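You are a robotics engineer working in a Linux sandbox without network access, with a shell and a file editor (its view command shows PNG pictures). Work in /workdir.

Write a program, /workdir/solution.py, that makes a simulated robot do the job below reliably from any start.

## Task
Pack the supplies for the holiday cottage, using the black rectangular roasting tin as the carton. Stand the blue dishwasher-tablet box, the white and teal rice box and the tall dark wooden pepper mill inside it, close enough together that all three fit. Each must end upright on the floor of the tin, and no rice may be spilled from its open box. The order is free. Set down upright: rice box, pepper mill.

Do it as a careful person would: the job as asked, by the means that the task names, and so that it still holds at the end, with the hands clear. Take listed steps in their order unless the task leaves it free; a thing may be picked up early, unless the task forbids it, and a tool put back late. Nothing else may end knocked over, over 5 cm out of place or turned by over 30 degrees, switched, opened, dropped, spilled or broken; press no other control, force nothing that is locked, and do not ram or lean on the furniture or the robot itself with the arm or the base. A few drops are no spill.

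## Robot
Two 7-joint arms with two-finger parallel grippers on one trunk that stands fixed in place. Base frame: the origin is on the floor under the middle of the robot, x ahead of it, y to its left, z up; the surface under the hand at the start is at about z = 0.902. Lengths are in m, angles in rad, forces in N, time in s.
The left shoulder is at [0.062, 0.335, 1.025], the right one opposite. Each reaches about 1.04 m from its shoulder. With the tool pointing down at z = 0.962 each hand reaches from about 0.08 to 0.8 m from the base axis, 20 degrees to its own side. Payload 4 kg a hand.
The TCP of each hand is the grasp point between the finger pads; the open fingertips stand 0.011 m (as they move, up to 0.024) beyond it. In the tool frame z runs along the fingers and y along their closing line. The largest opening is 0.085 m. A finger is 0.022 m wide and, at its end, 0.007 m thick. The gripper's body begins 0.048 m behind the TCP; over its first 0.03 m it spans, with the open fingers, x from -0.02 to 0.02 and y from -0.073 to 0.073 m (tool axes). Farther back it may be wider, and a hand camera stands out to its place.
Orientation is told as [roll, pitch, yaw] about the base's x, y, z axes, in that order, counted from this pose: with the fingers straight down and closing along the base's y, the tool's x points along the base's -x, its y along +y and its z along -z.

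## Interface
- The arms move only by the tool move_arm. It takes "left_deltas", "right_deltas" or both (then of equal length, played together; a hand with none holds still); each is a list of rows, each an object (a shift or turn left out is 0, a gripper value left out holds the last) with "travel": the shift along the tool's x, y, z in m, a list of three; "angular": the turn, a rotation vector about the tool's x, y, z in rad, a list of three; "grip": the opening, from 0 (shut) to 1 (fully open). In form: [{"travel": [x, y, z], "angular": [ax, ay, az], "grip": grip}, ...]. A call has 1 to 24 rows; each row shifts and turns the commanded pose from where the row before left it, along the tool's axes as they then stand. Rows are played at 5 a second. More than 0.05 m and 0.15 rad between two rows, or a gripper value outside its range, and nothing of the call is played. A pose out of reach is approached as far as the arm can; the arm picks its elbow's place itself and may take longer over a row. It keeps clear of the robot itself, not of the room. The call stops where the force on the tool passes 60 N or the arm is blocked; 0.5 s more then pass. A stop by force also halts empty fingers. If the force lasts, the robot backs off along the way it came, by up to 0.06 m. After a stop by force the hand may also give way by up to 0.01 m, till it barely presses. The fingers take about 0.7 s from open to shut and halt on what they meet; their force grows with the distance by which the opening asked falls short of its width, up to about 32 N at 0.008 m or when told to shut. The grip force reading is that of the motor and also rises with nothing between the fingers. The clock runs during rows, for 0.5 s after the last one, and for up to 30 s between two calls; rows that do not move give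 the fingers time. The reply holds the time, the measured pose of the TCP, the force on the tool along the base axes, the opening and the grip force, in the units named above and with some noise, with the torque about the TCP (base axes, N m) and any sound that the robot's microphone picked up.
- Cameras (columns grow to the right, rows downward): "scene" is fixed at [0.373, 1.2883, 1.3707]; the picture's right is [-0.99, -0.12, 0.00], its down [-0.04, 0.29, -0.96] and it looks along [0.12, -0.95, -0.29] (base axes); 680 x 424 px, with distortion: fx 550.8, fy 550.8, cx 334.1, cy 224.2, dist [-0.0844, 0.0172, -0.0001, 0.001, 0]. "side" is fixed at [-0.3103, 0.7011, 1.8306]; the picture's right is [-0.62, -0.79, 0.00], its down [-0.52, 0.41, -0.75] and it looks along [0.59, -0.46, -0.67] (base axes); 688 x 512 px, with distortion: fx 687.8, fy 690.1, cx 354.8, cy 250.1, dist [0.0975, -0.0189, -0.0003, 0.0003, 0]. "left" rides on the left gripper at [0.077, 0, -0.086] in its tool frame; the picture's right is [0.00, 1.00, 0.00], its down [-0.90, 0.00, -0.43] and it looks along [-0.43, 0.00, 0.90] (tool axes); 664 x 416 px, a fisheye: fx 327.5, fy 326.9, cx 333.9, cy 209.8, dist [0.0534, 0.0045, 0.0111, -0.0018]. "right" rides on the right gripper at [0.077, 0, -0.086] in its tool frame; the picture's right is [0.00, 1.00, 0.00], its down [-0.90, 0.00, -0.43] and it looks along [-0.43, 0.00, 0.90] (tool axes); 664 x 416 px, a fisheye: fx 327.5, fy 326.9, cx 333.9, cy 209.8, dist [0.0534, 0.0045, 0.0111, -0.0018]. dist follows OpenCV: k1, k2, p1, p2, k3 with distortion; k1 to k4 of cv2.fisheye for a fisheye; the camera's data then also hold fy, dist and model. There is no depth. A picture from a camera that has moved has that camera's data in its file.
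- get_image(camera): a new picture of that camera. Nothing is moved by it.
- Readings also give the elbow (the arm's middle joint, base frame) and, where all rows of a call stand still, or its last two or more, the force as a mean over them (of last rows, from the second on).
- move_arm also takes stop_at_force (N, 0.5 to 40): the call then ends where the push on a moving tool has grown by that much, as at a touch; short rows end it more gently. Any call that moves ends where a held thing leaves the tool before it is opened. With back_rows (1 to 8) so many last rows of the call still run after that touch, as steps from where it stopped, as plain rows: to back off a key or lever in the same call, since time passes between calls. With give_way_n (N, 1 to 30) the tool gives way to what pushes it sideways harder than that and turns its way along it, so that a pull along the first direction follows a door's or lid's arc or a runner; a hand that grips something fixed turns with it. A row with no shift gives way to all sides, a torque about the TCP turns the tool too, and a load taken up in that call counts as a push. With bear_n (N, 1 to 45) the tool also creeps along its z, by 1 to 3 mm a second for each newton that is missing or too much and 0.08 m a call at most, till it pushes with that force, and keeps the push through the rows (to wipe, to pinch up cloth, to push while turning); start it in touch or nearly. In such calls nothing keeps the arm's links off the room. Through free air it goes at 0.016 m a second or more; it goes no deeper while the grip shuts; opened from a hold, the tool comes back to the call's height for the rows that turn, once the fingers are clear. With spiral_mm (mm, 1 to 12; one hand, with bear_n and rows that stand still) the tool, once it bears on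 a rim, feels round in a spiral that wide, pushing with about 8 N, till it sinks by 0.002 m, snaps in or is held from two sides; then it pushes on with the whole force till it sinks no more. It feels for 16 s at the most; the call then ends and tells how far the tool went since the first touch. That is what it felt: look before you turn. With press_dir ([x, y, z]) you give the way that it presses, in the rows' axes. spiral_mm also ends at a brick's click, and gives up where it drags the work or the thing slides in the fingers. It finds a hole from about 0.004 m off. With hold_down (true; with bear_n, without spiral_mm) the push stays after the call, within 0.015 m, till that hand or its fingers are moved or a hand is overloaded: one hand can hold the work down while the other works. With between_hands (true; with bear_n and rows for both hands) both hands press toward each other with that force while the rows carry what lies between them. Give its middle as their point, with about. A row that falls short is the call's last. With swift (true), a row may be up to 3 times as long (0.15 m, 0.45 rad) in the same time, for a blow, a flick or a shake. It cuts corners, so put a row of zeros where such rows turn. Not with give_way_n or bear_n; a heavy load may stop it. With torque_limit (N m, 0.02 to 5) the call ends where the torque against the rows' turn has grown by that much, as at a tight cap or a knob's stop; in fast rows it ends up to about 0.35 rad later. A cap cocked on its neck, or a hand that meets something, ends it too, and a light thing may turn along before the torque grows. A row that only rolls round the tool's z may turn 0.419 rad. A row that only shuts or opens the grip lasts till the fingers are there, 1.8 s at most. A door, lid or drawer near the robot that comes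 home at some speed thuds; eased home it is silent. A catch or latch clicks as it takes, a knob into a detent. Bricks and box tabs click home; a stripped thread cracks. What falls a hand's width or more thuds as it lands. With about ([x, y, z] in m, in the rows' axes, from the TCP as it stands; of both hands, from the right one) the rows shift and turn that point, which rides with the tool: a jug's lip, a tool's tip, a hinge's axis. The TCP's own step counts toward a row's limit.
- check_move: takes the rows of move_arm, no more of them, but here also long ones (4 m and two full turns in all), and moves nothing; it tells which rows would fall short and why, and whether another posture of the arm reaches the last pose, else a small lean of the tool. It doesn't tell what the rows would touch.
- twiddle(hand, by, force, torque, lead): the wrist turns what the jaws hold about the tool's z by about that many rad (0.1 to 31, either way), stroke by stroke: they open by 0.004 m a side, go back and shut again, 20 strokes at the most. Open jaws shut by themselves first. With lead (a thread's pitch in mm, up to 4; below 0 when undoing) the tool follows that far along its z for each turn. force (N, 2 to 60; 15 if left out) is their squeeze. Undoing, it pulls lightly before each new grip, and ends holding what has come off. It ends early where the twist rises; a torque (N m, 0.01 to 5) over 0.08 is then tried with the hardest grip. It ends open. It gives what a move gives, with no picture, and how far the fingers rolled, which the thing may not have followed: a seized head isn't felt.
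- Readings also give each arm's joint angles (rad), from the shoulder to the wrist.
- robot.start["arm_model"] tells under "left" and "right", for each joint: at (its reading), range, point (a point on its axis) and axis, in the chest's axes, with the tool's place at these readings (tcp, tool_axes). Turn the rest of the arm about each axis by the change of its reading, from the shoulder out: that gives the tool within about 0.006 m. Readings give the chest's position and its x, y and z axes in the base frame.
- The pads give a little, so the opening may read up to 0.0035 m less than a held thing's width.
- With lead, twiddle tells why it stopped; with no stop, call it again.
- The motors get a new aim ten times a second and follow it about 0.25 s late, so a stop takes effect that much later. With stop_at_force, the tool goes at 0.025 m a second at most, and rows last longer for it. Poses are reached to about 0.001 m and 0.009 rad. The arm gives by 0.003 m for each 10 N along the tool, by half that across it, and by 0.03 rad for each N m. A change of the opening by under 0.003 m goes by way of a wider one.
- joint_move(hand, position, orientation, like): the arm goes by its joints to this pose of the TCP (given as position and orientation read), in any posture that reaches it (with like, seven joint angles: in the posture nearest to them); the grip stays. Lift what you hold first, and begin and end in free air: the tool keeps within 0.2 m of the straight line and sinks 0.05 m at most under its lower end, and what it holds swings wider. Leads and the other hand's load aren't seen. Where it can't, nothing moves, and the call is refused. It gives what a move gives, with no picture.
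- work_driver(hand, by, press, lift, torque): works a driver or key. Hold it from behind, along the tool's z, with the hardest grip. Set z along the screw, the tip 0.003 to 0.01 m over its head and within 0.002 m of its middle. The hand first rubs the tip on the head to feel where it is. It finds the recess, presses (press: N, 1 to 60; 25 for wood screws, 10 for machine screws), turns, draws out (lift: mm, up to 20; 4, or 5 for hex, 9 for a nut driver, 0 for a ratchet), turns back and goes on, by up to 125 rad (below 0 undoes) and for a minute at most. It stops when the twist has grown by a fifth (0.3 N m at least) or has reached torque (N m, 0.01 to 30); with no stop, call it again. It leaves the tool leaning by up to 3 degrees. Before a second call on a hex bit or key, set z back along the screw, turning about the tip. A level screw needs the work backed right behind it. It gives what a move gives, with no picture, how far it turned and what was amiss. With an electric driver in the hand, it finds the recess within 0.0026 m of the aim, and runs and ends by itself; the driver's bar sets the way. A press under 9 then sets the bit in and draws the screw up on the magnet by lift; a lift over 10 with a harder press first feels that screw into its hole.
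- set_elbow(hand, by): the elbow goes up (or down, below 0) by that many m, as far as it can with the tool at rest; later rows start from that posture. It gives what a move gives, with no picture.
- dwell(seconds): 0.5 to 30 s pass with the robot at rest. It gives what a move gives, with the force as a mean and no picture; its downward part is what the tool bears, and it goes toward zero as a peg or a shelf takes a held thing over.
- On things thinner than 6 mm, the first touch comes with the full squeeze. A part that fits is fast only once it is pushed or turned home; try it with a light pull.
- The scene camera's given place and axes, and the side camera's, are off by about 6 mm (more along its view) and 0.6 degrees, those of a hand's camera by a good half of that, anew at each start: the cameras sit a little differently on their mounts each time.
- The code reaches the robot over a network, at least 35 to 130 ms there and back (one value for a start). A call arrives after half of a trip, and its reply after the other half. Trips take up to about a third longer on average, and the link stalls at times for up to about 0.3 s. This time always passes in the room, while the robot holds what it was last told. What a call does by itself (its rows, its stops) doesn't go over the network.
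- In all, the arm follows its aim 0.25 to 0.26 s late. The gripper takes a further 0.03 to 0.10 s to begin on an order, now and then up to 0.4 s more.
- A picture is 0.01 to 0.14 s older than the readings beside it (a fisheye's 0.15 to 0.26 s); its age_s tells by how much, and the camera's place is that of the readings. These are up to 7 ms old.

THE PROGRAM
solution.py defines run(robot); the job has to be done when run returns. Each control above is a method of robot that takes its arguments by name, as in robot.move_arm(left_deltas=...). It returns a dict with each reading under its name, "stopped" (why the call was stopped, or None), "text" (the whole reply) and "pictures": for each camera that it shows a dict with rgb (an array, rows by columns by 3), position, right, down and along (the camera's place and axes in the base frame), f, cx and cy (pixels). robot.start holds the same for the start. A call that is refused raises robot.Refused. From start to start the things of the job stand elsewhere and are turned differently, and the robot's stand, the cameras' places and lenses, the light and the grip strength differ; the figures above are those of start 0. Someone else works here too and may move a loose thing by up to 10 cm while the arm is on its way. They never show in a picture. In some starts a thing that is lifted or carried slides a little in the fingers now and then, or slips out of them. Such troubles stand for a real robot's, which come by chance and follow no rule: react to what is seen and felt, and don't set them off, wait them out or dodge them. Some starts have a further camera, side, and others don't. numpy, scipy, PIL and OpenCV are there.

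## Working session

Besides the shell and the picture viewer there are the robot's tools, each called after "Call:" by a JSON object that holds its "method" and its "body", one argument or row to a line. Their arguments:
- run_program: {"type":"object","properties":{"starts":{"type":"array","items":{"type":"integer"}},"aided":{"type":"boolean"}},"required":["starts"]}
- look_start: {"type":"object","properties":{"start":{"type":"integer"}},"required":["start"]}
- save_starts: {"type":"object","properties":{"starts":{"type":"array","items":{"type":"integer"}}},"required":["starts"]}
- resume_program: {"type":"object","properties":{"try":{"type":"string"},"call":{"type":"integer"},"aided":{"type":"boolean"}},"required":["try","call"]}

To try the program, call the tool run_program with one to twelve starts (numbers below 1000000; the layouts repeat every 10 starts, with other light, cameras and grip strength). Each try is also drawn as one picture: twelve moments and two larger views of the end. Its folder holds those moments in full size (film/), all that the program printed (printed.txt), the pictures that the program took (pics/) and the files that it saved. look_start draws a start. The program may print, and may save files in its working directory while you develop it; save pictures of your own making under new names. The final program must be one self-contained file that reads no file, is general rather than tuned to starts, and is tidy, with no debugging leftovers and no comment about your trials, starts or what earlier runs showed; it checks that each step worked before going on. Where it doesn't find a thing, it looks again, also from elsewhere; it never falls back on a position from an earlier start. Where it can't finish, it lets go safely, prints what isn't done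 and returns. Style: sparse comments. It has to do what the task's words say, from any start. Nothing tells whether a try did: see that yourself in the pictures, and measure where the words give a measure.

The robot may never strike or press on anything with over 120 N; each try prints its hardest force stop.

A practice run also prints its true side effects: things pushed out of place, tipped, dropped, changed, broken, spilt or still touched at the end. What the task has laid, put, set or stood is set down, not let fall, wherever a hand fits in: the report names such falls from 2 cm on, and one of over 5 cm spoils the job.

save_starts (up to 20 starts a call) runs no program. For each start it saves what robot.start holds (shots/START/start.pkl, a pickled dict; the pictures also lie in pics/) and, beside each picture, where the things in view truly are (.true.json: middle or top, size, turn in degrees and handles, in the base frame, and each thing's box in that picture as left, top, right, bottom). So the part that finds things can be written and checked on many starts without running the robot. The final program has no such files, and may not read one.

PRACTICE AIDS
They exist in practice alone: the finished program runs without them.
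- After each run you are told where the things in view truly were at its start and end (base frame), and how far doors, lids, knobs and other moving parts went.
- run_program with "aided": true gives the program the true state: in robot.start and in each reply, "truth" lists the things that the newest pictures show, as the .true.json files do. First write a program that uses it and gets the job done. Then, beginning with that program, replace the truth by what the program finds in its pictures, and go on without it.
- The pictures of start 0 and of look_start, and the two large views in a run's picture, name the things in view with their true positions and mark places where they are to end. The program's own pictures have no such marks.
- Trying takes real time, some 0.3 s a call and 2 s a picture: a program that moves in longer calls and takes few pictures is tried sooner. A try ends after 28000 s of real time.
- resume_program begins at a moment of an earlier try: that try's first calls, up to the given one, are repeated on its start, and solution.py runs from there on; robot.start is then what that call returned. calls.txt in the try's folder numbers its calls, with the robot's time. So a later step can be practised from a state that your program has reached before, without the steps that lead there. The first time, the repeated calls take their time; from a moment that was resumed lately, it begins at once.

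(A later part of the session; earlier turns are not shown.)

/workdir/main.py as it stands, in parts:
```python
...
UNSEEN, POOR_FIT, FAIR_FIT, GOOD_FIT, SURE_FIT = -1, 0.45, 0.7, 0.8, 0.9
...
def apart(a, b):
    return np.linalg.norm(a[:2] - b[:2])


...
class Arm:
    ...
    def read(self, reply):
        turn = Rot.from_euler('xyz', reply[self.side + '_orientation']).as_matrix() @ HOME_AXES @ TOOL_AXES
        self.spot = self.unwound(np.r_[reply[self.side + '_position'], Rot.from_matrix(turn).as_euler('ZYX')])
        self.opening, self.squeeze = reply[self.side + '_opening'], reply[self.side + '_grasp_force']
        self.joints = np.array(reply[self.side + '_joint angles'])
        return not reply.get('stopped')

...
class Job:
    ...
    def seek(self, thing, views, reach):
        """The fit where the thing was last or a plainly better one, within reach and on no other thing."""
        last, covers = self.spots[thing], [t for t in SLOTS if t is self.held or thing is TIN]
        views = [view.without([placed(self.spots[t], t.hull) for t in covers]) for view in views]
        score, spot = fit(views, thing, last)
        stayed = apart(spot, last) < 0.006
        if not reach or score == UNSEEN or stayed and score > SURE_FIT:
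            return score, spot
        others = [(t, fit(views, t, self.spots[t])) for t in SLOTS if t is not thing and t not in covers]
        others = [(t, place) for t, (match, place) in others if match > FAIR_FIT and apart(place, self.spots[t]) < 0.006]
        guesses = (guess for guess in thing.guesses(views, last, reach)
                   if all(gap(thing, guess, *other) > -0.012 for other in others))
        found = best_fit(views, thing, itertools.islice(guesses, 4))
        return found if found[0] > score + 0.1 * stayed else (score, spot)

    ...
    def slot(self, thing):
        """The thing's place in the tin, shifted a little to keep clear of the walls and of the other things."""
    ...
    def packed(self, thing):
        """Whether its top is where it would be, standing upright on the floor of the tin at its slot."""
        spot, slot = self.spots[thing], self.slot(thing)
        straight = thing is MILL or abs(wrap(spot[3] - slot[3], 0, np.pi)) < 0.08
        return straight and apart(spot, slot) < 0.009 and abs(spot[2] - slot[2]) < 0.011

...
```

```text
truly, at the end (base frame, m): dishwasher tablet box middle [0.508, 0.361, 0.995], turned 0.0 degrees; roasting tin top [0.48, 0.39, 0.908], turned 0.0 degrees; fragrant rice box middle [0.39, 0.392, 0.993], turned -90.0 degrees; pepper mill middle [0.538, 0.428, 0.985], turned -179.0 degrees; pepper mill head middle [0.538, 0.428, 1.091], turned to -0.0 degrees (shut 0.0, open 360.0); dishwasher tablet middle [0.46, 0.36, 0.932], turned 0.0 degrees; dishwasher tablet middle [0.492, 0.36, 0.932], turned 0.0 degrees; dishwasher tablet middle [0.524, 0.36, 0.932], turned 0.0 degrees; roasting tin middle [0.48, 0.39, 0.936], turned 0.0 degrees; dishwasher tablet middle [0.46, 0.36, 0.918], turned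 0.0 degrees; dishwasher tablet middle [0.555, 0.36, 0.932], turned 0.0 degrees; dishwasher tablet middle [0.492, 0.36, 0.918], turned 0.0 degrees; washing-up liquid cap middle [0.735, 0.515, 1.12], turned -55.0 degrees; small whisk middle [0.751, 0.332, 1.004], turned -69.0 degrees; tap spout middle [0.764, -0.16, 1.16], turned to -0.0 degrees (shut 0.0, open 40.0); soap dispenser pump middle [0.64, 0.58, 1.062], slid to -0.0 (shut 0.0, open 0.013)
truly, parts that move: tap spout turns from 0 (shut) to 40 (open) degrees: -0 at the start, -0 to -0 on the way, -0 at the end; soap dispenser pump slides from 0 (shut) to 13 (open) mm: -0 at the start, -0 to -0 on the way, -0 at the end; tap lever turns from 0 (shut) to 30 (open) degrees: 0 at the start, 0 to 0 on the way, 0 at the end; tap heat collar turns from 0 (shut) to 70 (open) degrees: 0 at the start, 0 to 0 on the way, 0 at the end; cup shelf turns from 85 (shut) to 0 (open) degrees: -0 at the start, -0 to -0 on the way, -0 at the end; spray bottle trigger turns from 0 (shut) to 20 (open) degrees: -0 at the start, -0 to -0 on the way, -0 at the end; pepper mill head turns from 0 (shut) to 360 (open) degrees: -0 at the start, -0 to -0 on the way, -0 at the end; dish rack wing turns from 72 (shut) to 0 (open) degrees: -0 at the start, -0 to -0 on the way, -0 at the end
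All three stand in the tin. looks 71 t 494.1 picks 8 short 0 swings 9 moved 0

start 314: the program ran to its end; ended at 492 s after 229 calls; force stops 0; side effects: none; picture: runs/022_start314/film.png
truly, at the start (base frame, m): dishwasher tablet box middle [0.559, -0.276, 0.992], turned 76.0 degrees; roasting tin top [0.43, 0.44, 0.908], turned 0.0 degrees; fragrant rice box middle [0.44, -0.277, 0.99], turned -90.0 degrees; pepper mill middle [0.772, 0.481, 0.981], turned -90.0 degrees; roasting tin middle [0.43, 0.44, 0.936], turned 0.0 degrees; soap dispenser pump middle [0.59, 0.63, 1.062], slid to -0.0 (shut 0.0, open 0.013); tap spout middle [0.714, -0.11, 1.16], turned to -0.0 degrees (shut 0.0, open 40.0); washing-up liquid cap middle [0.685, 0.565, 1.12], turned -55.0 degrees; table spoon middle [0.701, 0.393, 0.99], turned 129.0 degrees; small whisk middle [0.701, 0.382, 1.004], turned -69.0 degrees; teaspoon middle [0.45, 0.585, 0.911], turned 5.0 degrees; tap lever middle [0.731, -0.091, 1.01], turned to 0.0 degrees (shut 0.0, open 30.0); mug middle [0.42, 0.67, 0.951], turned 110.0 degrees; soap dispenser middle [0.59, 0.62, 0.972], turned -90.0 degrees; washing-up liquid middle [0.685, 0.565, 1.015], turned -55.0 degrees; tap heat collar middle [0.731, -0.122, 0.975], turned to 0.0 degrees (shut 0.0, open 70.0)
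truly, at the end (base frame, m): dishwasher tablet box middle [0.461, 0.409, 0.995], turned 180.0 degrees; roasting tin top [0.43, 0.44, 0.908], turned 0.0 degrees; fragrant rice box middle [0.339, 0.441, 0.993], turned -90.0 degrees; pepper mill middle [0.491, 0.48, 0.985], turned -174.0 degrees; pepper mill head middle [0.491, 0.48, 1.091], turned to 0.0 degrees (shut 0.0, open 360.0); small whisk middle [0.701, 0.382, 1.004], turned -69.0 degrees; table spoon middle [0.701, 0.393, 0.99], turned 129.0 degrees; dishwasher tablet middle [0.446, 0.41, 0.932], turned 179.0 degrees; dishwasher tablet middle [0.477, 0.41, 0.932], turned 180.0 degrees; dishwasher tablet middle [0.414, 0.41, 0.932], turned 180.0 degrees; dishwasher tablet middle [0.509, 0.41, 0.932], turned 180.0 degrees; tap spout middle [0.714, -0.11, 1.16], turned to -0.0 degrees (shut 0.0, open 40.0); roasting tin middle [0.43, 0.44, 0.936], turned 0.0 degrees; washing-up liquid cap middle [0.685, 0.565, 1.12], turned -55.0 degrees; cup shelf middle [0.629, -0.418, 0.965], turned to -0.0 degrees (shut 85.0, open 0.0); dish rack wing middle [0.626, -0.551, 1.04], turned to -0.0 degrees (shut 72.0, open 0.0)
truly, parts that move: soap dispenser pump slides from 0 (shut) to 13 (open) mm: -0 at the start, -0 to -0 on the way, -0 at the end; tap spout turns from 0 (shut) to 40 (open) degrees: -0 at the start, -0 to -0 on the way, -0 at the end; tap lever turns from 0 (shut) to 30 (open) degrees: 0 at the start, 0 to 0 on the way, 0 at the end; tap heat collar turns from 0 (shut) to 70 (open) degrees: 0 at the start, 0 to 0 on the way, 0 at the end; dish rack wing turns from 72 (shut) to 0 (open) degrees: -0 at the start, -0 to -0 on the way, -0 at the end; cup shelf turns from 85 (shut) to 0 (open) degrees: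 -0 at the start, -0 to -0 on the way, -0 at the end; pepper mill head turns from 0 (shut) to 360 (open) degrees: -0 at the start, -0 to -0 on the way, 0 at the end; spray bottle trigger turns from 0 (shut) to 20 (open) degrees: -0 at the start, -0 to -0 on the way, -0 at the end
All three stand in the tin. looks 67 t 491.8 picks 7 short 0 swings 13 moved 0

start 315: the program ran to its end; ended at 392 s after 179 calls; force stops 0; side effects: none; picture: runs/022_start315/film.png
truly, at the start (base frame, m): dishwasher tablet box middle [0.56, -0.233, 0.991], turned -13.0 degrees; roasting tin top [0.43, 0.39, 0.908], turned 0.0 degrees; fragrant rice box middle [0.506, -0.355, 0.99], turned 1.0 degrees; pepper mill middle [0.772, 0.431, 0.981], turned -90.0 degrees; roasting tin middle [0.43, 0.39, 0.936], turned 0.0 degrees; tap spout middle [0.714, -0.16, 1.16], turned to -0.0 degrees (shut 0.0, open 40.0); teaspoon middle [0.45, 0.535, 0.911], turned 5.0 degrees; mug middle [0.42, 0.62, 0.951], turned 110.0 degrees; soap dispenser pump middle [0.59, 0.58, 1.062], slid to -0.0 (shut 0.0, open 0.013); table spoon middle [0.701, 0.343, 0.99], turned 129.0 degrees; small whisk middle [0.701, 0.332, 1.004], turned -69.0 degrees; washing-up liquid cap middle [0.685, 0.515, 1.12], turned -55.0 degrees; soap dispenser middle [0.59, 0.57, 0.972], turned -90.0 degrees; bowl scraper middle [0.726, 0.318, 0.997], turned -64.0 degrees; fork middle [0.716, 0.368, 0.984], turned -38.0 degrees; tap lever middle [0.731, -0.141, 1.01], turned to 0.0 degrees (shut 0.0, open 30.0)
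truly, at the end (base frame, m): dishwasher tablet box middle [0.459, 0.361, 0.995], turned 0.0 degrees; roasting tin top [0.43, 0.39, 0.908], turned 0.0 degrees; fragrant rice box middle [0.34, 0.393, 0.993], turned 90.0 degrees; pepper mill middle [0.492, 0.432, 0.985], turned -173.0 degrees; pepper mill head middle [0.492, 0.432, 1.091], turned to -0.0 degrees (shut 0.0, open 360.0); tap spout middle [0.714, -0.16, 1.16], turned to -0.0 degrees (shut 0.0, open 40.0); washing-up liquid cap middle [0.685, 0.515, 1.12], turned -55.0 degrees; small whisk middle [0.701, 0.332, 1.004], turned -69.0 degrees; dishwasher tablet middle [0.443, 0.361, 0.932], turned 0.0 degrees; dishwasher tablet middle [0.475, 0.361, 0.932], turned 0.0 degrees; dishwasher tablet middle [0.411, 0.36, 0.932], turned 0.0 degrees; table spoon middle [0.701, 0.343, 0.99], turned 129.0 degrees; dishwasher tablet middle [0.507, 0.361, 0.932], turned 0.0 degrees; roasting tin middle [0.43, 0.39, 0.936], turned 0.0 degrees; soap dispenser pump middle [0.59, 0.58, 1.062], slid to -0.0 (shut 0.0, open 0.013); bowl scraper middle [0.726, 0.318, 0.997], turned -64.0 degrees
truly, parts that move: tap spout turns from 0 (shut) to 40 (open) degrees: -0 at the start, -0 to -0 on the way, -0 at the end; soap dispenser pump slides from 0 (shut) to 13 (open) mm: -0 at the start, -0 to -0 on the way, -0 at the end; tap lever turns from 0 (shut) to 30 (open) degrees: 0 at the start, 0 to 0 on the way, 0 at the end; pepper mill head turns from 0 (shut) to 360 (open) degrees: -0 at the start, -0 to -0 on the way, -0 at the end; cup shelf turns from 85 (shut) to 0 (open) degrees: -0 at the start, -0 to -0 on the way, -0 at the end; spray bottle trigger turns from 0 (shut) to 20 (open) degrees: -0 at the start, -0 to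 -0 on the way, -0 at the end; dish rack wing turns from 72 (shut) to 0 (open) degrees: -0 at the start, -0 to -0 on the way, -0 at the end; tap heat collar turns from 0 (shut) to 70 (open) degrees: 0 at the start, 0 to 0 on the way, 0 at the end
All three stand in the tin. looks 55 t 391.6 picks 5 short 0 swings 9 moved 0

start 316: the program ran to its end; ended at 385 s after 179 calls; force stops 0; side effects: none; picture: runs/022_start316/film.png
truly, at the start (base frame, m): dishwasher tablet box middle [0.529, -0.242, 0.992], turned -98.0 degrees; roasting tin top [0.43, 0.44, 0.908], turned 0.0 degrees; fragrant rice box middle [0.44, -0.277, 0.99], turned -90.0 degrees; pepper mill middle [0.772, 0.481, 0.981], turned -90.0 degrees; roasting tin middle [0.43, 0.44, 0.936], turned 0.0 degrees; dishwasher tablet middle [0.535, -0.195, 0.928], turned -98.0 degrees; dishwasher tablet middle [0.535, -0.195, 0.914], turned -98.0 degrees; dishwasher tablet middle [0.531, -0.227, 0.928], turned -98.0 degrees; soap dispenser pump middle [0.59, 0.63, 1.062], slid to -0.0 (shut 0.0, open 0.013); dishwasher tablet middle [0.531, -0.227, 0.914], turned -98.0 degrees; teaspoon middle [0.45, 0.585, 0.911], turned 5.0 degrees; mug middle [0.42, 0.67, 0.951], turned 110.0 degrees; tap spout middle [0.714, -0.109, 1.16], turned to -0.0 degrees (shut 0.0, open 40.0); dishwasher tablet middle [0.527, -0.259, 0.928], turned -98.0 degrees; washing-up liquid cap middle [0.685, 0.565, 1.12], turned -55.0 degrees; table spoon middle [0.701, 0.393, 0.99], turned 129.0 degrees
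truly, at the end (base frame, m): dishwasher tablet box middle [0.457, 0.411, 0.995], turned 0.0 degrees; roasting tin top [0.43, 0.44, 0.908], turned 0.0 degrees; fragrant rice box middle [0.343, 0.443, 0.993], turned -90.0 degrees; pepper mill middle [0.49, 0.481, 0.985], turned -173.0 degrees; pepper mill head middle [0.49, 0.481, 1.091], turned to -0.1 degrees (shut 0.0, open 360.0); small whisk middle [0.701, 0.382, 1.004], turned -69.0 degrees; table spoon middle [0.701, 0.393, 0.99], turned 129.0 degrees; dishwasher tablet middle [0.441, 0.411, 0.932], turned 0.0 degrees; dishwasher tablet middle [0.473, 0.411, 0.932], turned 0.0 degrees; dishwasher tablet middle [0.409, 0.411, 0.932], turned 0.0 degrees; dishwasher tablet middle [0.505, 0.411, 0.932], turned 0.0 degrees; tap spout middle [0.714, -0.109, 1.16], turned to -0.0 degrees (shut 0.0, open 40.0); dishwasher tablet middle [0.441, 0.411, 0.918], turned 0.0 degrees; roasting tin middle [0.43, 0.44, 0.936], turned 0.0 degrees; washing-up liquid cap middle [0.685, 0.565, 1.12], turned -55.0 degrees; dish rack wing middle [0.626, -0.551, 1.04], turned to -0.0 degrees (shut 72.0, open 0.0)
truly, parts that move: soap dispenser pump slides from 0 (shut) to 13 (open) mm: -0 at the start, -0 to -0 on the way, -0 at the end; tap spout turns from 0 (shut) to 40 (open) degrees: -0 at the start, -0 to -0 on the way, -0 at the end; dish rack wing turns from 72 (shut) to 0 (open) degrees: -0 at the start, -0 to -0 on the way, -0 at the end; cup shelf turns from 85 (shut) to 0 (open) degrees: -0 at the start, -0 to -0 on the way, -0 at the end; pepper mill head turns from 0 (shut) to 360 (open) degrees: -0 at the start, -0.1 to -0 on the way, -0.1 at the end; spray bottle trigger turns from 0 (shut) to 20 (open) degrees: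 -0 at the start, -0 to -0 on the way, -0 at the end; tap lever turns from 0 (shut) to 30 (open) degrees: 0 at the start, 0 to 0 on the way, 0 at the end; tap heat collar turns from 0 (shut) to 70 (open) degrees: 0 at the start, 0 to 0 on the way, 0 at the end
All three stand in the tin. looks 55 t 385.3 picks 5 short 0 swings 9 moved 0

start 317: the program ran to its end; ended at 438 s after 203 calls; force stops 0; side effects: none; picture: runs/022_start317/film.png
truly, at the start (base frame, m): dishwasher tablet box middle [0.647, -0.3, 0.992], turned 0.0 degrees; roasting tin top [0.444, 0.413, 0.908], turned 9.0 degrees; fragrant rice box middle [0.49, -0.277, 0.99], turned -90.0 degrees; pepper mill middle [0.822, 0.481, 0.981], turned -90.0 degrees; roasting tin middle [0.444, 0.413, 0.936], turned 9.0 degrees; tap spout middle [0.764, -0.11, 1.16], turned to -0.0 degrees (shut 0.0, open 40.0); dishwasher tablet middle [0.599, -0.301, 0.929], turned 0.0 degrees; dishwasher tablet middle [0.631, -0.301, 0.929], turned 0.0 degrees; sink plug middle [0.525, -0.03, 0.751], turned -90.0 degrees; tap lever middle [0.781, -0.091, 1.01], turned to 0.0 degrees (shut 0.0, open 30.0); dishwasher tablet middle [0.663, -0.301, 0.929], turned 0.0 degrees; tap heat collar middle [0.781, -0.122, 0.975], turned to 0.0 degrees (shut 0.0, open 70.0)
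truly, at the end (base frame, m): dishwasher tablet box middle [0.481, 0.387, 0.995], turned -171.0 degrees; roasting tin top [0.444, 0.413, 0.908], turned 9.0 degrees; fragrant rice box middle [0.355, 0.4, 0.993], turned -81.0 degrees; pepper mill middle [0.498, 0.465, 0.985], turned -164.0 degrees; pepper mill head middle [0.498, 0.465, 1.091], turned to -0.0 degrees (shut 0.0, open 360.0); dishwasher tablet middle [0.434, 0.379, 0.932], turned -171.0 degrees; dishwasher tablet middle [0.465, 0.384, 0.932], turned -171.0 degrees; dishwasher tablet middle [0.497, 0.39, 0.932], turned -171.0 degrees; dishwasher tablet middle [0.529, 0.394, 0.932], turned -171.0 degrees; roasting tin middle [0.444, 0.413, 0.936], turned 9.0 degrees; small whisk middle [0.751, 0.382, 1.004], turned -69.0 degrees; table spoon middle [0.751, 0.393, 0.99], turned 129.0 degrees; dish rack wing middle [0.676, -0.551, 1.04], turned to -0.0 degrees (shut 72.0, open 0.0); cup shelf middle [0.679, -0.418, 0.965], turned to -0.0 degrees (shut 85.0, open 0.0); washing-up liquid cap middle [0.735, 0.565, 1.12], turned -55.0 degrees; dish rack middle [0.671, -0.569, 1.049], turned -90.0 degrees
truly, parts that move: tap spout turns from 0 (shut) to 40 (open) degrees: -0 at the start, -0 to -0 on the way, -0 at the end; tap lever turns from 0 (shut) to 30 (open) degrees: 0 at the start, 0 to 0 on the way, 0 at the end; tap heat collar turns from 0 (shut) to 70 (open) degrees: 0 at the start, 0 to 0 on the way, 0 at the end; soap dispenser pump slides from 0 (shut) to 13 (open) mm: -0 at the start, -0 to -0 on the way, -0 at the end; dish rack wing turns from 72 (shut) to 0 (open) degrees: -0 at the start, -0 to -0 on the way, -0 at the end; cup shelf turns from 85 (shut) to 0 (open) degrees: -0 at the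 start, -0 to -0 on the way, -0 at the end; pepper mill head turns from 0 (shut) to 360 (open) degrees: -0 at the start, -0 to -0 on the way, -0 at the end; spray bottle trigger turns from 0 (shut) to 20 (open) degrees: -0 at the start, -0 to -0 on the way, -0 at the end
All three stand in the tin. looks 61 t 438.0 picks 6 short 0 swings 10 moved 0

start 318: the program ran to its end; ended at 388 s after 175 calls; force stops 0; side effects: none; picture: runs/022_start318/film.png
truly, at the start (base frame, m): dishwasher tablet box middle [0.609, -0.252, 0.991], turned -13.0 degrees; roasting tin top [0.48, 0.39, 0.908], turned 0.0 degrees; fragrant rice box middle [0.49, -0.327, 0.99], turned -90.0 degrees; pepper mill middle [0.822, 0.431, 0.981], turned -90.0 degrees; dish rack middle [0.671, -0.619, 1.049], turned -90.0 degrees; dish rack wing middle [0.676, -0.601, 1.04], turned to -0.0 degrees (shut 72.0, open 0.0); roasting tin middle [0.48, 0.39, 0.936], turned 0.0 degrees; cup shelf middle [0.679, -0.468, 0.965], turned to -0.0 degrees (shut 85.0, open 0.0); teaspoon middle [0.5, 0.535, 0.911], turned 5.0 degrees; table spoon middle [0.751, 0.343, 0.99], turned 129.0 degrees; small whisk middle [0.751, 0.332, 1.004], turned -69.0 degrees; soap dispenser pump middle [0.64, 0.58, 1.062], slid to -0.0 (shut 0.0, open 0.013); mug middle [0.47, 0.62, 0.951], turned 110.0 degrees; washing-up liquid cap middle [0.735, 0.515, 1.12], turned -55.0 degrees; soap dispenser middle [0.64, 0.57, 0.972], turned -90.0 degrees; bowl scraper middle [0.776, 0.318, 0.997], turned -64.0 degrees
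truly, at the end (base frame, m): dishwasher tablet box middle [0.509, 0.358, 0.995], turned 0.0 degrees; roasting tin top [0.48, 0.39, 0.908], turned 0.0 degrees; fragrant rice box middle [0.391, 0.393, 0.993], turned -90.0 degrees; pepper mill middle [0.543, 0.43, 0.985], turned -173.0 degrees; pepper mill head middle [0.543, 0.43, 1.091], turned to 0.0 degrees (shut 0.0, open 360.0); dishwasher tablet middle [0.46, 0.358, 0.932], turned 0.0 degrees; dishwasher tablet middle [0.492, 0.358, 0.932], turned 0.0 degrees; dishwasher tablet middle [0.525, 0.358, 0.932], turned 0.0 degrees; roasting tin middle [0.48, 0.39, 0.936], turned 0.0 degrees; dishwasher tablet middle [0.556, 0.357, 0.932], turned 0.0 degrees; washing-up liquid cap middle [0.735, 0.515, 1.12], turned -55.0 degrees; tap spout middle [0.764, -0.16, 1.16], turned to -0.0 degrees (shut 0.0, open 40.0); small whisk middle [0.751, 0.332, 1.004], turned -69.0 degrees; soap dispenser pump middle [0.64, 0.58, 1.062], slid to -0.0 (shut 0.0, open 0.013); table spoon middle [0.751, 0.343, 0.99], turned 129.0 degrees; cup shelf middle [0.679, -0.468, 0.965], turned to -0.0 degrees (shut 85.0, open 0.0)
truly, parts that move: dish rack wing turns from 72 (shut) to 0 (open) degrees: -0 at the start, -0 to -0 on the way, -0 at the end; cup shelf turns from 85 (shut) to 0 (open) degrees: -0 at the start, -0 to -0 on the way, -0 at the end; soap dispenser pump slides from 0 (shut) to 13 (open) mm: -0 at the start, -0 to -0 on the way, -0 at the end; tap spout turns from 0 (shut) to 40 (open) degrees: -0 at the start, -0 to -0 on the way, -0 at the end; spray bottle trigger turns from 0 (shut) to 20 (open) degrees: -0 at the start, -0 to -0 on the way, -0 at the end; pepper mill head turns from 0 (shut) to 360 (open)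 degrees: -0 at the start, -0 to -0 on the way, 0 at the end; tap lever turns from 0 (shut) to 30 (open) degrees: 0 at the start, 0 to 0 on the way, 0 at the end; tap heat collar turns from 0 (shut) to 70 (open) degrees: 0 at the start, 0 to 0 on the way, 0 at the end
All three stand in the tin. looks 55 t 388.3 picks 5 short 0 swings 7 moved 0

start 319: the program ran to its end; ended at 390 s after 177 calls; force stops 0; side effects: none; picture: runs/022_start319/film.png
truly, at the start (base frame, m): dishwasher tablet box middle [0.699, -0.339, 0.992], turned 153.0 degrees; roasting tin top [0.53, 0.39, 0.908], turned 0.0 degrees; fragrant rice box middle [0.54, -0.327, 0.99], turned -90.0 degrees; pepper mill middle [0.872, 0.431, 0.981], turned -90.0 degrees; roasting tin middle [0.53, 0.39, 0.936], turned 0.0 degrees; teaspoon middle [0.55, 0.535, 0.911], turned 5.0 degrees; mug middle [0.52, 0.62, 0.951], turned 110.0 degrees; soap dispenser pump middle [0.69, 0.58, 1.062], slid to -0.0 (shut 0.0, open 0.013); soap dispenser middle [0.69, 0.57, 0.972], turned -90.0 degrees; table spoon middle [0.801, 0.343, 0.99], turned 129.0 degrees; small whisk middle [0.801, 0.332, 1.004], turned -69.0 degrees; washing-up liquid cap middle [0.785, 0.515, 1.12], turned -55.0 degrees; washing-up liquid middle [0.785, 0.515, 1.015], turned -55.0 degrees; fork middle [0.816, 0.368, 0.984], turned -38.0 degrees; bowl scraper middle [0.826, 0.318, 0.997], turned -64.0 degrees
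truly, at the end (base frame, m): dishwasher tablet box middle [0.562, 0.358, 0.995], turned 180.0 degrees; roasting tin top [0.53, 0.39, 0.908], turned 0.0 degrees; fragrant rice box middle [0.441, 0.392, 0.993], turned -90.0 degrees; pepper mill middle [0.592, 0.432, 0.985], turned -173.0 degrees; pepper mill head middle [0.592, 0.432, 1.091], turned to 0.0 degrees (shut 0.0, open 360.0); dishwasher tablet middle [0.514, 0.358, 0.932], turned 180.0 degrees; dishwasher tablet middle [0.546, 0.358, 0.932], turned 180.0 degrees; roasting tin middle [0.53, 0.39, 0.936], turned 0.0 degrees; dishwasher tablet middle [0.578, 0.358, 0.932], turned 180.0 degrees; dishwasher tablet middle [0.61, 0.358, 0.932], turned 180.0 degrees; soap dispenser pump middle [0.69, 0.58, 1.062], slid to -0.0 (shut 0.0, open 0.013); washing-up liquid cap middle [0.785, 0.515, 1.12], turned -55.0 degrees; small whisk middle [0.801, 0.332, 1.004], turned -69.0 degrees; table spoon middle [0.801, 0.343, 0.99], turned 129.0 degrees; tap spout middle [0.814, -0.16, 1.16], turned to -0.0 degrees (shut 0.0, open 40.0); teaspoon middle [0.55, 0.535, 0.911], turned 5.0 degrees
truly, parts that move: soap dispenser pump slides from 0 (shut) to 13 (open) mm: -0 at the start, -0 to -0 on the way, -0 at the end; tap spout turns from 0 (shut) to 40 (open) degrees: -0 at the start, -0 to -0 on the way, -0 at the end; cup shelf turns from 85 (shut) to 0 (open) degrees: -0 at the start, -0 to -0 on the way, -0 at the end; dish rack wing turns from 72 (shut) to 0 (open) degrees: -0 at the start, -0 to -0 on the way, -0 at the end; spray bottle trigger turns from 0 (shut) to 20 (open) degrees: -0 at the start, -0 to -0 on the way, -0 at the end; pepper mill head turns from 0 (shut) to 360 (open) degrees: -0 at the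 start, -0 to -0 on the way, 0 at the end; tap lever turns from 0 (shut) to 30 (open) degrees: 0 at the start, 0 to 0 on the way, 0 at the end; tap heat collar turns from 0 (shut) to 70 (open) degrees: 0 at the start, 0 to 0 on the way, 0 at the end
All three stand in the tin. looks 55 t 389.7 picks 5 short 0 swings 7 moved 0

start 323: the program ran to its end; ended at 385 s after 177 calls; force stops 0; side effects: none; picture: runs/022_start323/film.png
truly, at the start (base frame, m): dishwasher tablet box middle [0.601, -0.28, 0.992], turned -112.0 degrees; roasting tin top [0.48, 0.39, 0.908], turned 0.0 degrees; fragrant rice box middle [0.49, -0.327, 0.99], turned -90.0 degrees; pepper mill middle [0.822, 0.431, 0.981], turned -90.0 degrees; roasting tin middle [0.48, 0.39, 0.936], turned 0.0 degrees; tap spout middle [0.764, -0.16, 1.16], turned to -0.0 degrees (shut 0.0, open 40.0); table spoon middle [0.751, 0.343, 0.99], turned 129.0 degrees; teaspoon middle [0.5, 0.535, 0.911], turned 5.0 degrees; small whisk middle [0.751, 0.332, 1.004], turned -69.0 degrees; soap dispenser pump middle [0.64, 0.58, 1.062], slid to -0.0 (shut 0.0, open 0.013); mug middle [0.47, 0.62, 0.951], turned 110.0 degrees; tap lever middle [0.781, -0.141, 1.01], turned to 0.0 degrees (shut 0.0, open 30.0); sink plug middle [0.525, -0.08, 0.751], turned -90.0 degrees; washing-up liquid cap middle [0.735, 0.515, 1.12], turned -55.0 degrees
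truly, at the end (base frame, m): dishwasher tablet box middle [0.507, 0.36, 0.995], turned 0.0 degrees; roasting tin top [0.48, 0.39, 0.908], turned 0.0 degrees; fragrant rice box middle [0.391, 0.392, 0.993], turned -90.0 degrees; pepper mill middle [0.541, 0.43, 0.985], turned -173.0 degrees; pepper mill head middle [0.541, 0.43, 1.091], turned to -0.0 degrees (shut 0.0, open 360.0); dishwasher tablet middle [0.459, 0.361, 0.932], turned 0.0 degrees; dishwasher tablet middle [0.491, 0.361, 0.932], turned 0.0 degrees; dishwasher tablet middle [0.523, 0.361, 0.932], turned 0.0 degrees; roasting tin middle [0.48, 0.39, 0.936], turned 0.0 degrees; dishwasher tablet middle [0.555, 0.361, 0.932], turned 0.0 degrees; washing-up liquid cap middle [0.735, 0.515, 1.12], turned -55.0 degrees; small whisk middle [0.751, 0.332, 1.004], turned -69.0 degrees; tap spout middle [0.764, -0.16, 1.16], turned to -0.0 degrees (shut 0.0, open 40.0); soap dispenser pump middle [0.64, 0.58, 1.062], slid to -0.0 (shut 0.0, open 0.013); table spoon middle [0.751, 0.343, 0.99], turned 129.0 degrees; cup shelf middle [0.679, -0.468, 0.965], turned to -0.0 degrees (shut 85.0, open 0.0)
truly, parts that move: tap spout turns from 0 (shut) to 40 (open) degrees: -0 at the start, -0 to -0 on the way, -0 at the end; soap dispenser pump slides from 0 (shut) to 13 (open) mm: -0 at the start, -0 to -0 on the way, -0 at the end; tap lever turns from 0 (shut) to 30 (open) degrees: 0 at the start, 0 to 0 on the way, 0 at the end; pepper mill head turns from 0 (shut) to 360 (open) degrees: -0 at the start, -0 to -0 on the way, -0 at the end; cup shelf turns from 85 (shut) to 0 (open) degrees: -0 at the start, -0 to -0 on the way, -0 at the end; dish rack wing turns from 72 (shut) to 0 (open) degrees: -0 at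 the start, -0 to -0 on the way, -0 at the end; spray bottle trigger turns from 0 (shut) to 20 (open) degrees: -0 at the start, -0 to -0 on the way, -0 at the end; tap heat collar turns from 0 (shut) to 70 (open) degrees: 0 at the start, 0 to 0 on the way, 0 at the end
All three stand in the tin. looks 55 t 384.9 picks 5 short 0 swings 8 moved 0

start 326: the program ran to its end; ended at 387 s after 179 calls; force stops 0; side effects: none; picture: runs/022_start326/film.png
truly, at the start (base frame, m): dishwasher tablet box middle [0.529, -0.242, 0.992], turned -98.0 degrees; roasting tin top [0.43, 0.44, 0.908], turned 0.0 degrees; fragrant rice box middle [0.44, -0.277, 0.99], turned -90.0 degrees; pepper mill middle [0.772, 0.481, 0.981], turned -90.0 degrees; roasting tin middle [0.43, 0.44, 0.936], turned 0.0 degrees; dishwasher tablet middle [0.535, -0.195, 0.928], turned -98.0 degrees; dishwasher tablet middle [0.535, -0.195, 0.914], turned -98.0 degrees; dishwasher tablet middle [0.531, -0.227, 0.928], turned -98.0 degrees; dishwasher tablet middle [0.531, -0.227, 0.914], turned -98.0 degrees; tap spout middle [0.714, -0.109, 1.16], turned to -0.0 degrees (shut 0.0, open 40.0); dishwasher tablet middle [0.527, -0.259, 0.928], turned -98.0 degrees; table spoon middle [0.701, 0.393, 0.99], turned 129.0 degrees; small whisk middle [0.701, 0.382, 1.004], turned -69.0 degrees; sink plug middle [0.475, -0.03, 0.751], turned -90.0 degrees; tap lever middle [0.731, -0.091, 1.01], turned to 0.0 degrees (shut 0.0, open 30.0); tap heat collar middle [0.731, -0.122, 0.975], turned to 0.0 degrees (shut 0.0, open 70.0)
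truly, at the end (base frame, m): dishwasher tablet box middle [0.459, 0.41, 0.995], turned 0.0 degrees; roasting tin top [0.43, 0.44, 0.908], turned 0.0 degrees; fragrant rice box middle [0.343, 0.443, 0.993], turned -90.0 degrees; pepper mill middle [0.492, 0.482, 0.985], turned -173.0 degrees; pepper mill head middle [0.492, 0.482, 1.091], turned to 0.0 degrees (shut 0.0, open 360.0); small whisk middle [0.701, 0.382, 1.004], turned -69.0 degrees; table spoon middle [0.701, 0.393, 0.99], turned 129.0 degrees; dishwasher tablet middle [0.443, 0.41, 0.932], turned 0.0 degrees; dishwasher tablet middle [0.475, 0.41, 0.932], turned 0.0 degrees; dishwasher tablet middle [0.411, 0.41, 0.932], turned 0.0 degrees; dishwasher tablet middle [0.506, 0.41, 0.932], turned 0.0 degrees; tap spout middle [0.714, -0.109, 1.16], turned to -0.0 degrees (shut 0.0, open 40.0); dishwasher tablet middle [0.443, 0.41, 0.918], turned 0.0 degrees; roasting tin middle [0.43, 0.44, 0.936], turned 0.0 degrees; washing-up liquid cap middle [0.685, 0.565, 1.12], turned -55.0 degrees; dishwasher tablet middle [0.41, 0.41, 0.918], turned 0.0 degrees
truly, parts that move: tap spout turns from 0 (shut) to 40 (open) degrees: -0 at the start, -0 to -0 on the way, -0 at the end; tap lever turns from 0 (shut) to 30 (open) degrees: 0 at the start, 0 to 0 on the way, 0 at the end; tap heat collar turns from 0 (shut) to 70 (open) degrees: 0 at the start, 0 to 0 on the way, 0 at the end; soap dispenser pump slides from 0 (shut) to 13 (open) mm: -0 at the start, -0 to -0 on the way, -0 at the end; dish rack wing turns from 72 (shut) to 0 (open) degrees: -0 at the start, -0 to -0 on the way, -0 at the end; cup shelf turns from 85 (shut) to 0 (open) degrees: -0 at the start, -0 to -0 on the way, -0 at the end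; pepper mill head turns from 0 (shut) to 360 (open) degrees: -0 at the start, -0 to -0 on the way, 0 at the end; spray bottle trigger turns from 0 (shut) to 20 (open) degrees: -0 at the start, -0 to -0 on the way, -0 at the end
All three stand in the tin. looks 55 t 387.0 picks 5 short 0 swings 9 moved 0
```

```bash
cd /workdir && cp main.py main_v4.py; for s in 310 313 314 317; do echo == $s; grep -E "^The |carry.*slide \[\S+ \S+ ([5-9]|[1-9][0-9])\.|-> pick False|-> lower 0.0[1-9]|-> lower 0.00[5-9]" runs/022_start$s/dev.txt | sed 's/  */ /g; s/\.[0-9][0-9][0-9]//g' | cut -c1-70 | tr '\n' '|'; echo; done
cat > t26.py <<'E'
import re,glob,sys,numpy as np,collections
D=collections.defaultdict(list)
for f in sorted(glob.glob(f'runs/{sys.argv[1]}*/dev.txt')):
    L=open(f).read().split('\n'); phase='survey'
    for i,l in enumerate(L):
        if ' pack (' in l: phase='run'
        m=re.search(r' fit ([a-z ]+) (-?[\d.]+) .*ERR u(\S+) v(\S+) z(\S+) a(\S+)',l)
        if m and (phase=='survey' or '-> update True' in L[i+1]): D[phase,m.group(1)].append([float(x) for x in m.groups()[1:]]+[f[5:-8]+' '+l.split()[0]])
        if '-> update False' in l: print(f[5:-8],re.sub(r' +',' ',L[i-1])[:110])
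for k,v in sorted(D.items()):
    a=np.array([x[:5] for x in v]); print(k,len(a),'min score',a[:,0].min(),v[a[:,0].argmin()][5],'max err',abs(a[:,1:]).max(0))
E
python t26.py 022
```

```text
== 310
 173.5 carry slide [-0 0 21 0 0 0]|The rice box has slid in the fingers and is taken afresh.| 221.3 carry slide [-0 0 19 0 0 0]|The rice box has slid in the fingers and is taken afresh.| 272.0 carry slide [-0 0 5 0 0 0]| 274.5 carry slide [0 0 5 0 0 0]| 277.2 carry slide [-0 0 5 0 0 0]| 280.8 carry slide [-0 0 5 0 0 0]| 388.7 carry slide [1 0 21 0 0 0]|The tablet box has slid in the fingers and is taken afresh.| 437.2 carry slide [1 0 21 0 0 0]|The tablet box has slid in the fingers and is taken afresh.| 531.3 carry slide [0 0 21 0 0 0]|The pepper mill has slid in the fingers and is taken afresh.|
== 313
The rice box has slipped out of the fingers.| 162.0 carry slide [-0 0 13 0 0 0]|The rice box has slid in the fingers and is taken afresh.| 207.0 carry slide [0 0 18 0 0 0]|The rice box has slid in the fingers and is taken afresh.| 379.3 carry slide [-0 0 6 0 0 0]| 421.0 carry slide [0 0 22 0 0 0]|The pepper mill has slid in the fingers and is taken afresh.|
== 314
 301.4 carry slide [0 0 20 0 0 0]|The tablet box has slid in the fingers and is taken afresh.| 350.3 carry slide [1 0 20 0 0 0]|The tablet box has slid in the fingers and is taken afresh.|
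== 317
 180.9 carry slide [-2 0 19 0 0 0]|The rice box has slid in the fingers and is taken afresh.|
022_start310  601.9 fit roasting tin -1.00 [0.431 0.391 0.971 0.001 -0.000 -0.000] ERR u1.5 v0.8 z0.0 a0.1 tilt0
022_start311  389.7 fit roasting tin -1.00 [0.532 0.442 0.971 0.003 -0.000 -0.000] ERR u1.6 v1.5 z0.5 a0.2 tilt0
022_start312  378.2 fit roasting tin -1.00 [0.482 0.390 0.970 0.003 0.000 -0.000] ERR u1.8 v0.2 z-0.2 a0.2 tilt0
022_start313  488.4 fit roasting tin -1.00 [0.480 0.391 0.971 -0.001 -0.000 -0.000] ERR u0.1 v0.7 z0.4 a-0.0 tilt0
022_start314  486.6 fit roasting tin -1.00 [0.432 0.441 0.971 0.001 -0.000 -0.000] ERR u1.9 v0.8 z0.6 a0.0 tilt0
022_start315  386.2 fit roasting tin -1.00 [0.432 0.391 0.970 0.003 -0.000 -0.000] ERR u2.4 v1.2 z-0.0 a0.2 tilt0
022_start316  376.9 fit roasting tin -1.00 [0.432 0.441 0.971 0.012 -0.000 -0.000] ERR u1.8 v1.1 z0.9 a0.7 tilt0
022_start317  429.1 fit roasting tin -1.00 [0.444 0.413 0.970 0.159 -0.000 0.000] ERR u0.2 v0.2 z-0.7 a0.1 tilt0
022_start318  382.4 fit roasting tin -1.00 [0.481 0.391 0.970 0.004 0.000 0.000] ERR u1.1 v0.9 z-0.2 a0.2 tilt0
022_start319  384.6 fit roasting tin -1.00 [0.532 0.391 0.970 0.004 0.000 0.000] ERR u1.5 v1.2 z-0.2 a0.2 tilt0
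022_start323  379.6 fit roasting tin -1.00 [0.481 0.391 0.971 0.002 0.000 -0.000] ERR u1.2 v0.7 z0.6 a0.1 tilt0
022_start326  381.6 fit roasting tin -1.00 [0.432 0.441 0.972 0.006 0.000 0.000] ERR u1.9 v1.1 z1.5 a0.4 tilt0
('run', 'pepper mill') 42 min score 0.91 022_start312 378.2 max err [1.2 1.4 4.  0. ]
('run', 'rice box') 141 min score 0.91 022_start313 434.4 max err [2.6 2.4 8.1 0.7]
('run', 'roasting tin') 82 min score 0.95 022_start317 199.6 max err [1.9 1.4 2.  0.3]
('run', 'tablet box') 123 min score 0.8 022_start312 318.6 max err [5.  3.  7.1 1.5]
('survey', 'pepper mill') 12 min score 0.99 022_start319 39.0 max err [1.5 1.  3.4 0. ]
('survey', 'rice box') 12 min score 0.96 022_start311 79.6 max err [2.6 1.6 2.6 0.6]
('survey', 'roasting tin') 12 min score 0.95 022_start310 38.8 max err [2.2 0.8 1.3 0.2]
('survey', 'tablet box') 12 min score 0.91 022_start314 81.5 max err [3.  2.5 2.1 0.5]
```

```bash
cd /workdir && sed -n '/pack (rice/,/ 165\./p' runs/022_start313/dev.txt | grep -E "TRUTH|grip|carry|The |go right|STOP|route|pick" | sed 's/ -\?0\.000 -\?0\.000\]/]/g; s/  */ /g; s/\b0\.\([0-9][0-9][0-9]\)/.\1/g; s/ J-\?[0-9].*//' | cut -c1-150 | head -34; grep -B8 -A3 " 318.6 .*fit tablet" runs/022_start312/dev.txt | sed 's/  */ /g' | cut -c1-130 | grep -E "look|fit"
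```

```text
 95.3 go right [.503 -.306 1.270 .066 -.445 .000] off m5.8 F[0.0, -0.1, 0.0] o0.0854 g0.1
 99.0 go right [.503 -.306 1.270 .066 -.445 .000] off m5.8 F[0.0, -0.3, 0.9] o0.0854 g0.0
 99.0 pick (rice box, [.490 -.325 1.075 -1.573], [.000 .000 -.012 .000 -.200 .000], .062) 
 103.4 go right [.490 -.325 1.270 -1.573 -.198 .080] off m0.3 F[0.3, 0.1, 0.4] o0.0854 g0.2
 111.8 go right [.490 -.325 1.110 -1.573 -.200 .000] 5 off m4.8 F[0.3, -0.2, -0.5] o0.0624 g0.0
 113.8 go right [.490 -.325 1.099 -1.570 -.200 -.000] off m5.2 F[0.2, 0.1, -0.3] o0.0624 g0.0
 117.0 go right [.490 -.325 1.063 -1.570 -.200 -.000] 3 off m5.8 F[-0.3, 0.2, -0.2] o0.0624 g0.0
 118.5 grip .0425 -> o0.0469 g20.7 F[1.5, -0.5, -0.3]
 118.5 -> pick True
 118.5 route rice box (.030, ([.460 -.325 1.083 -1.570], [.395 -.325 1.083 -1.571], [.395 -.020 1.083 -1.571]))
 121.0 STOP stopped in row 6 (right hand): the held thing left the tool; the comma []
 121.0 go right [.490 -.325 1.092 -1.570 -.199 -.000] off m5.4 F[0.2, 0.2, 0.1] o0.0427 g0.8
The rice box has slipped out of the fingers.
 122.3 grip .0620 -> o0.062 g0.0 F[0.0, 0.4, -0.1]
 122.3 carry GONE slide [.000 .000 .000 .000]
 124.7 go right [.490 -.325 1.270 -1.571 -.197 .093] off m0.5 F[-0.4, -0.4, -0.7] o0.062 g0.1
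 128.7 go right [.448 -.326 1.270 .024 -.445 .000] off m5.7 F[-0.3, 0.3, 0.5] o0.0849 g0.1
 130.7 go right [.503 -.305 1.270 .068 -.445 .000] off m5.8 F[0.7, 0.1, 0.2] o0.0849 g0.2
 130.7 pick (rice box, [.490 -.324 1.075 1.569], [.000 .000 -.012 .000 -.200 .000], .062) 
 134.8 go right [.490 -.324 1.270 1.569 -.202 -.080] off m0.5 F[-0.2, -0.4, 0.9] o0.0849 g0.0
 143.4 go right [.490 -.324 1.110 1.569 -.200 -.000] 5 off m4.9 F[0.1, 0.2, -0.3] o0.0618 g0.0
 145.3 go right [.490 -.324 1.100 1.572 -.200 .000] off m5.2 F[-0.2, 0.4, -0.2] o0.0618 g0.1
 148.5 go right [.490 -.324 1.064 1.572 -.200 .000] 3 off m6.0 F[-0.6, -0.3, -0.5] o0.0618 g0.1
 150.1 grip .0425 -> o0.047 g20.3 F[0.0, 0.2, 0.8]
 150.1 -> pick True
 150.1 route rice box (.030, ([.460 -.324 1.083 1.572], [.395 -.324 1.083 1.571], [.395 -.020 1.083 1.571]))
 152.6 TRUTH rice box [0.49, -.326, 1.016] -89.0 1
 152.6 go right [.490 -.324 1.092 1.572 -.201 .000] off m5.5 F[-0.1, -0.1, -1.6] o0.047 g20.2
 152.6 carry slide [.108 .000 -.445 .000]
 155.7 TRUTH rice box [.396, -.325, 1.017] -90.0 1
 155.7 go right [.395 -.324 1.091 1.571 -.201 -.000] off m5.9 F[0.3, -0.5, -1.2] o0.047 g20.3
 155.7 carry slide [-.155 .000 .077 .000]
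 160.6 TRUTH rice box [.397, -.021, 1.001] -90.0 1
 160.6 go right [.395 -.020 1.092 1.571 -.201 -.000] off m7.0 F[0.6, 0.4, -1.5] o0.0429 g5.4
 318.6 look #44
 318.6 fit rice box 1.00 [0.391 0.391 1.073 -1.574 0.000 0.000] ERR u-0.0 v-0.4 z-6.6 a-0.2 tilt0
 318.6 fit tablet box 0.80 [0.513 0.358 1.086 0.005 0.000 0.000] ERR u4.2 v-1.4 z1.6 a0.3 tilt0
 318.6 fit rice box 1.00 [0.391 0.391 1.073 -1.575 0.000 0.000] ERR u-0.0 v-0.5 z-7.0 a-0.2 tilt0
 318.6 fit pepper mill -1.00 [0.822 0.430 1.124 0.000 -0.000 -0.000] ERR u-0.4 v-1.0 z1.6 a0.0 tilt0
 318.6 fit tablet box 0.80 [0.513 0.358 1.086 0.005 0.000 0.000] ERR u4.2 v-1.4 z1.5 a0.3 tilt0 [0.4, 0.8, 0.43, 0.5]
 318.6 fit roasting tin 1.00 [0.481 0.390 0.971 -0.002 0.000 -0.000] ERR u0.8 v-0.2 z0.1 a-0.1 tilt0
```

```bash
cd /workdir && cat > t27.py <<'E'
import re,glob,sys,numpy as np,collections
D=collections.defaultdict(list)
for f in sorted(glob.glob('runs/01[578]*/dev.txt')+glob.glob('runs/022*/dev.txt')):
    L=open(f).read().split('\n'); E=collections.defaultdict(list)
    for i,l in enumerate(L):
        m=re.search(r' fit ([a-z ]+) (-?[\d.]+) \[(\S+) (\S+) .*ERR u(\S+) v(\S+) z(\S+) a(\S+)',l)
        if m and '-> update True' in L[i+1] and float(m.group(4))>0.3 and float(m.group(3))<0.65: E[m.group(1)].append(float(m.group(7)))
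    print(f[5:-8],*[f"{k[:4]} {min(v):.0f}..{max(v):.0f}" for k,v in E.items() if k!='roasting tin'],end=' | ')
E
python t27.py
```

```text
015_start71 rice -8..-4 | 015_start72 rice -7..-3 tabl 1..2 pepp -2..-2 | 015_start73 rice -6..-3 tabl 2..3 pepp 1..1 | 015_start74 rice -8..-4 tabl -6..-2 pepp -1..-1 | 015_start76 rice -9..-5 tabl -3..0 pepp -5..-4 | 015_start77 rice -6..-2 tabl -4..-0 pepp -1..-1 | 015_start78 rice -6..-3 tabl 2..3 pepp -0..-0 | 015_start79 rice -6..-3 tabl -4..-0 pepp 0..0 | 017_start80 rice -7..-4 tabl -5..-2 pepp -1..0 | 017_start85 tabl 0..2 rice -7..-0 pepp -2..-2 | 017_start86 tabl -0..1 rice -8..-4 pepp -1..-1 | 017_start88 rice -8..-4 tabl 1..1 | 018_start1 rice -6..1 tabl 2..5 pepp -0..-0 | 018_start71 rice -8..-4 tabl 2..2 pepp 2..2 | 018_start88 rice -9..-5 tabl 0..4 pepp -2..-2 | 022_start310 rice -8..-4 tabl -5..-0 pepp -0..-0 | 022_start311 rice -6..-3 tabl 2..7 pepp 4..4 | 022_start312 rice -7..-3 tabl 1..2 pepp -0..-0 | 022_start313 rice -6..-3 tabl 1..2 pepp -0..-0 | 022_start314 rice -7..-3 tabl -4..0 pepp 2..2 | 022_start315 rice -7..-4 tabl 1..3 pepp 0..0 | 022_start316 rice -5..-0 tabl -2..3 pepp 2..2 | 022_start317 rice -7..-3 tabl -4..-2 pepp -1..-1 | 022_start318 rice -6..-3 tabl 1..3 pepp -0..-0 | 022_start319 rice -7..-4 tabl -5..0 pepp 0..0 | 022_start323 rice -6..-2 tabl 2..7 pepp 0..0 | 022_start326 rice -6..-2 tabl 3..4 pepp 1..1 | 
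```

```bash
cd /workdir && python - <<'E'
s=open('main.py').read()
a="and abs(spot[2] - slot[2]) < 0.011"
assert a in s
s=s.replace(a,"and spot[2] < slot[2] + 0.011")
open('main.py','w').write(s)
E
cp main.py solution.py && cp main.py main_v4.py && python -c "import solution" && (python -m pyflakes solution.py 2>/dev/null; awk 'length>120{print FILENAME": "FNR": "length}' solution.py; grep -n -E "#|print\(|open\(|truth|pickle" solution.py)
```

```text
solution.py: 601: 121
29:# Geometry
115:# Pictures
259:# Things
361:# The width between the pads, and by how much less they are asked to close: the cartons crush easily.
429:# Arms
554:# The job
699:            # The far end has to stay in the camera's view, to tell how the box sits in the fingers.
758:            print(f'The {thing.name} has slipped out of the fingers.')
786:        print(f'The {thing.name} has slid in the fingers and is taken afresh.')
839:            # It comes up and straight out from among the things at the back of the counter.
849:            # An early touch is the floor too, if the thing has slid down by as much.
885:        # The rice goes in first unless the tablet box is much easier to get at.
901:        print(f'Stopped: {trouble}.')
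906:    print(f"Not packed: {', '.join(undone)}." if undone else 'All three stand in the tin.')
```

```bash
cd /workdir && python - <<'E'
s=open('main.py').read()
a="""        others = [(t, place) for t, (match, place) in others if match > FAIR_FIT and apart(place, self.spots[t]) < 0.006]"""
b="""        others = [(t, at) for t, (match, at) in others if match > FAIR_FIT and apart(at, self.spots[t]) < 0.006]"""
assert a in s
open('main.py','w').write(s.replace(a,b))
E
cp main.py solution.py && cp main.py main_v4.py && python -c "import solution" && md5sum solution.py
```

```text
4565da44af745b00d6e064360ef3ffe1  solution.py
```

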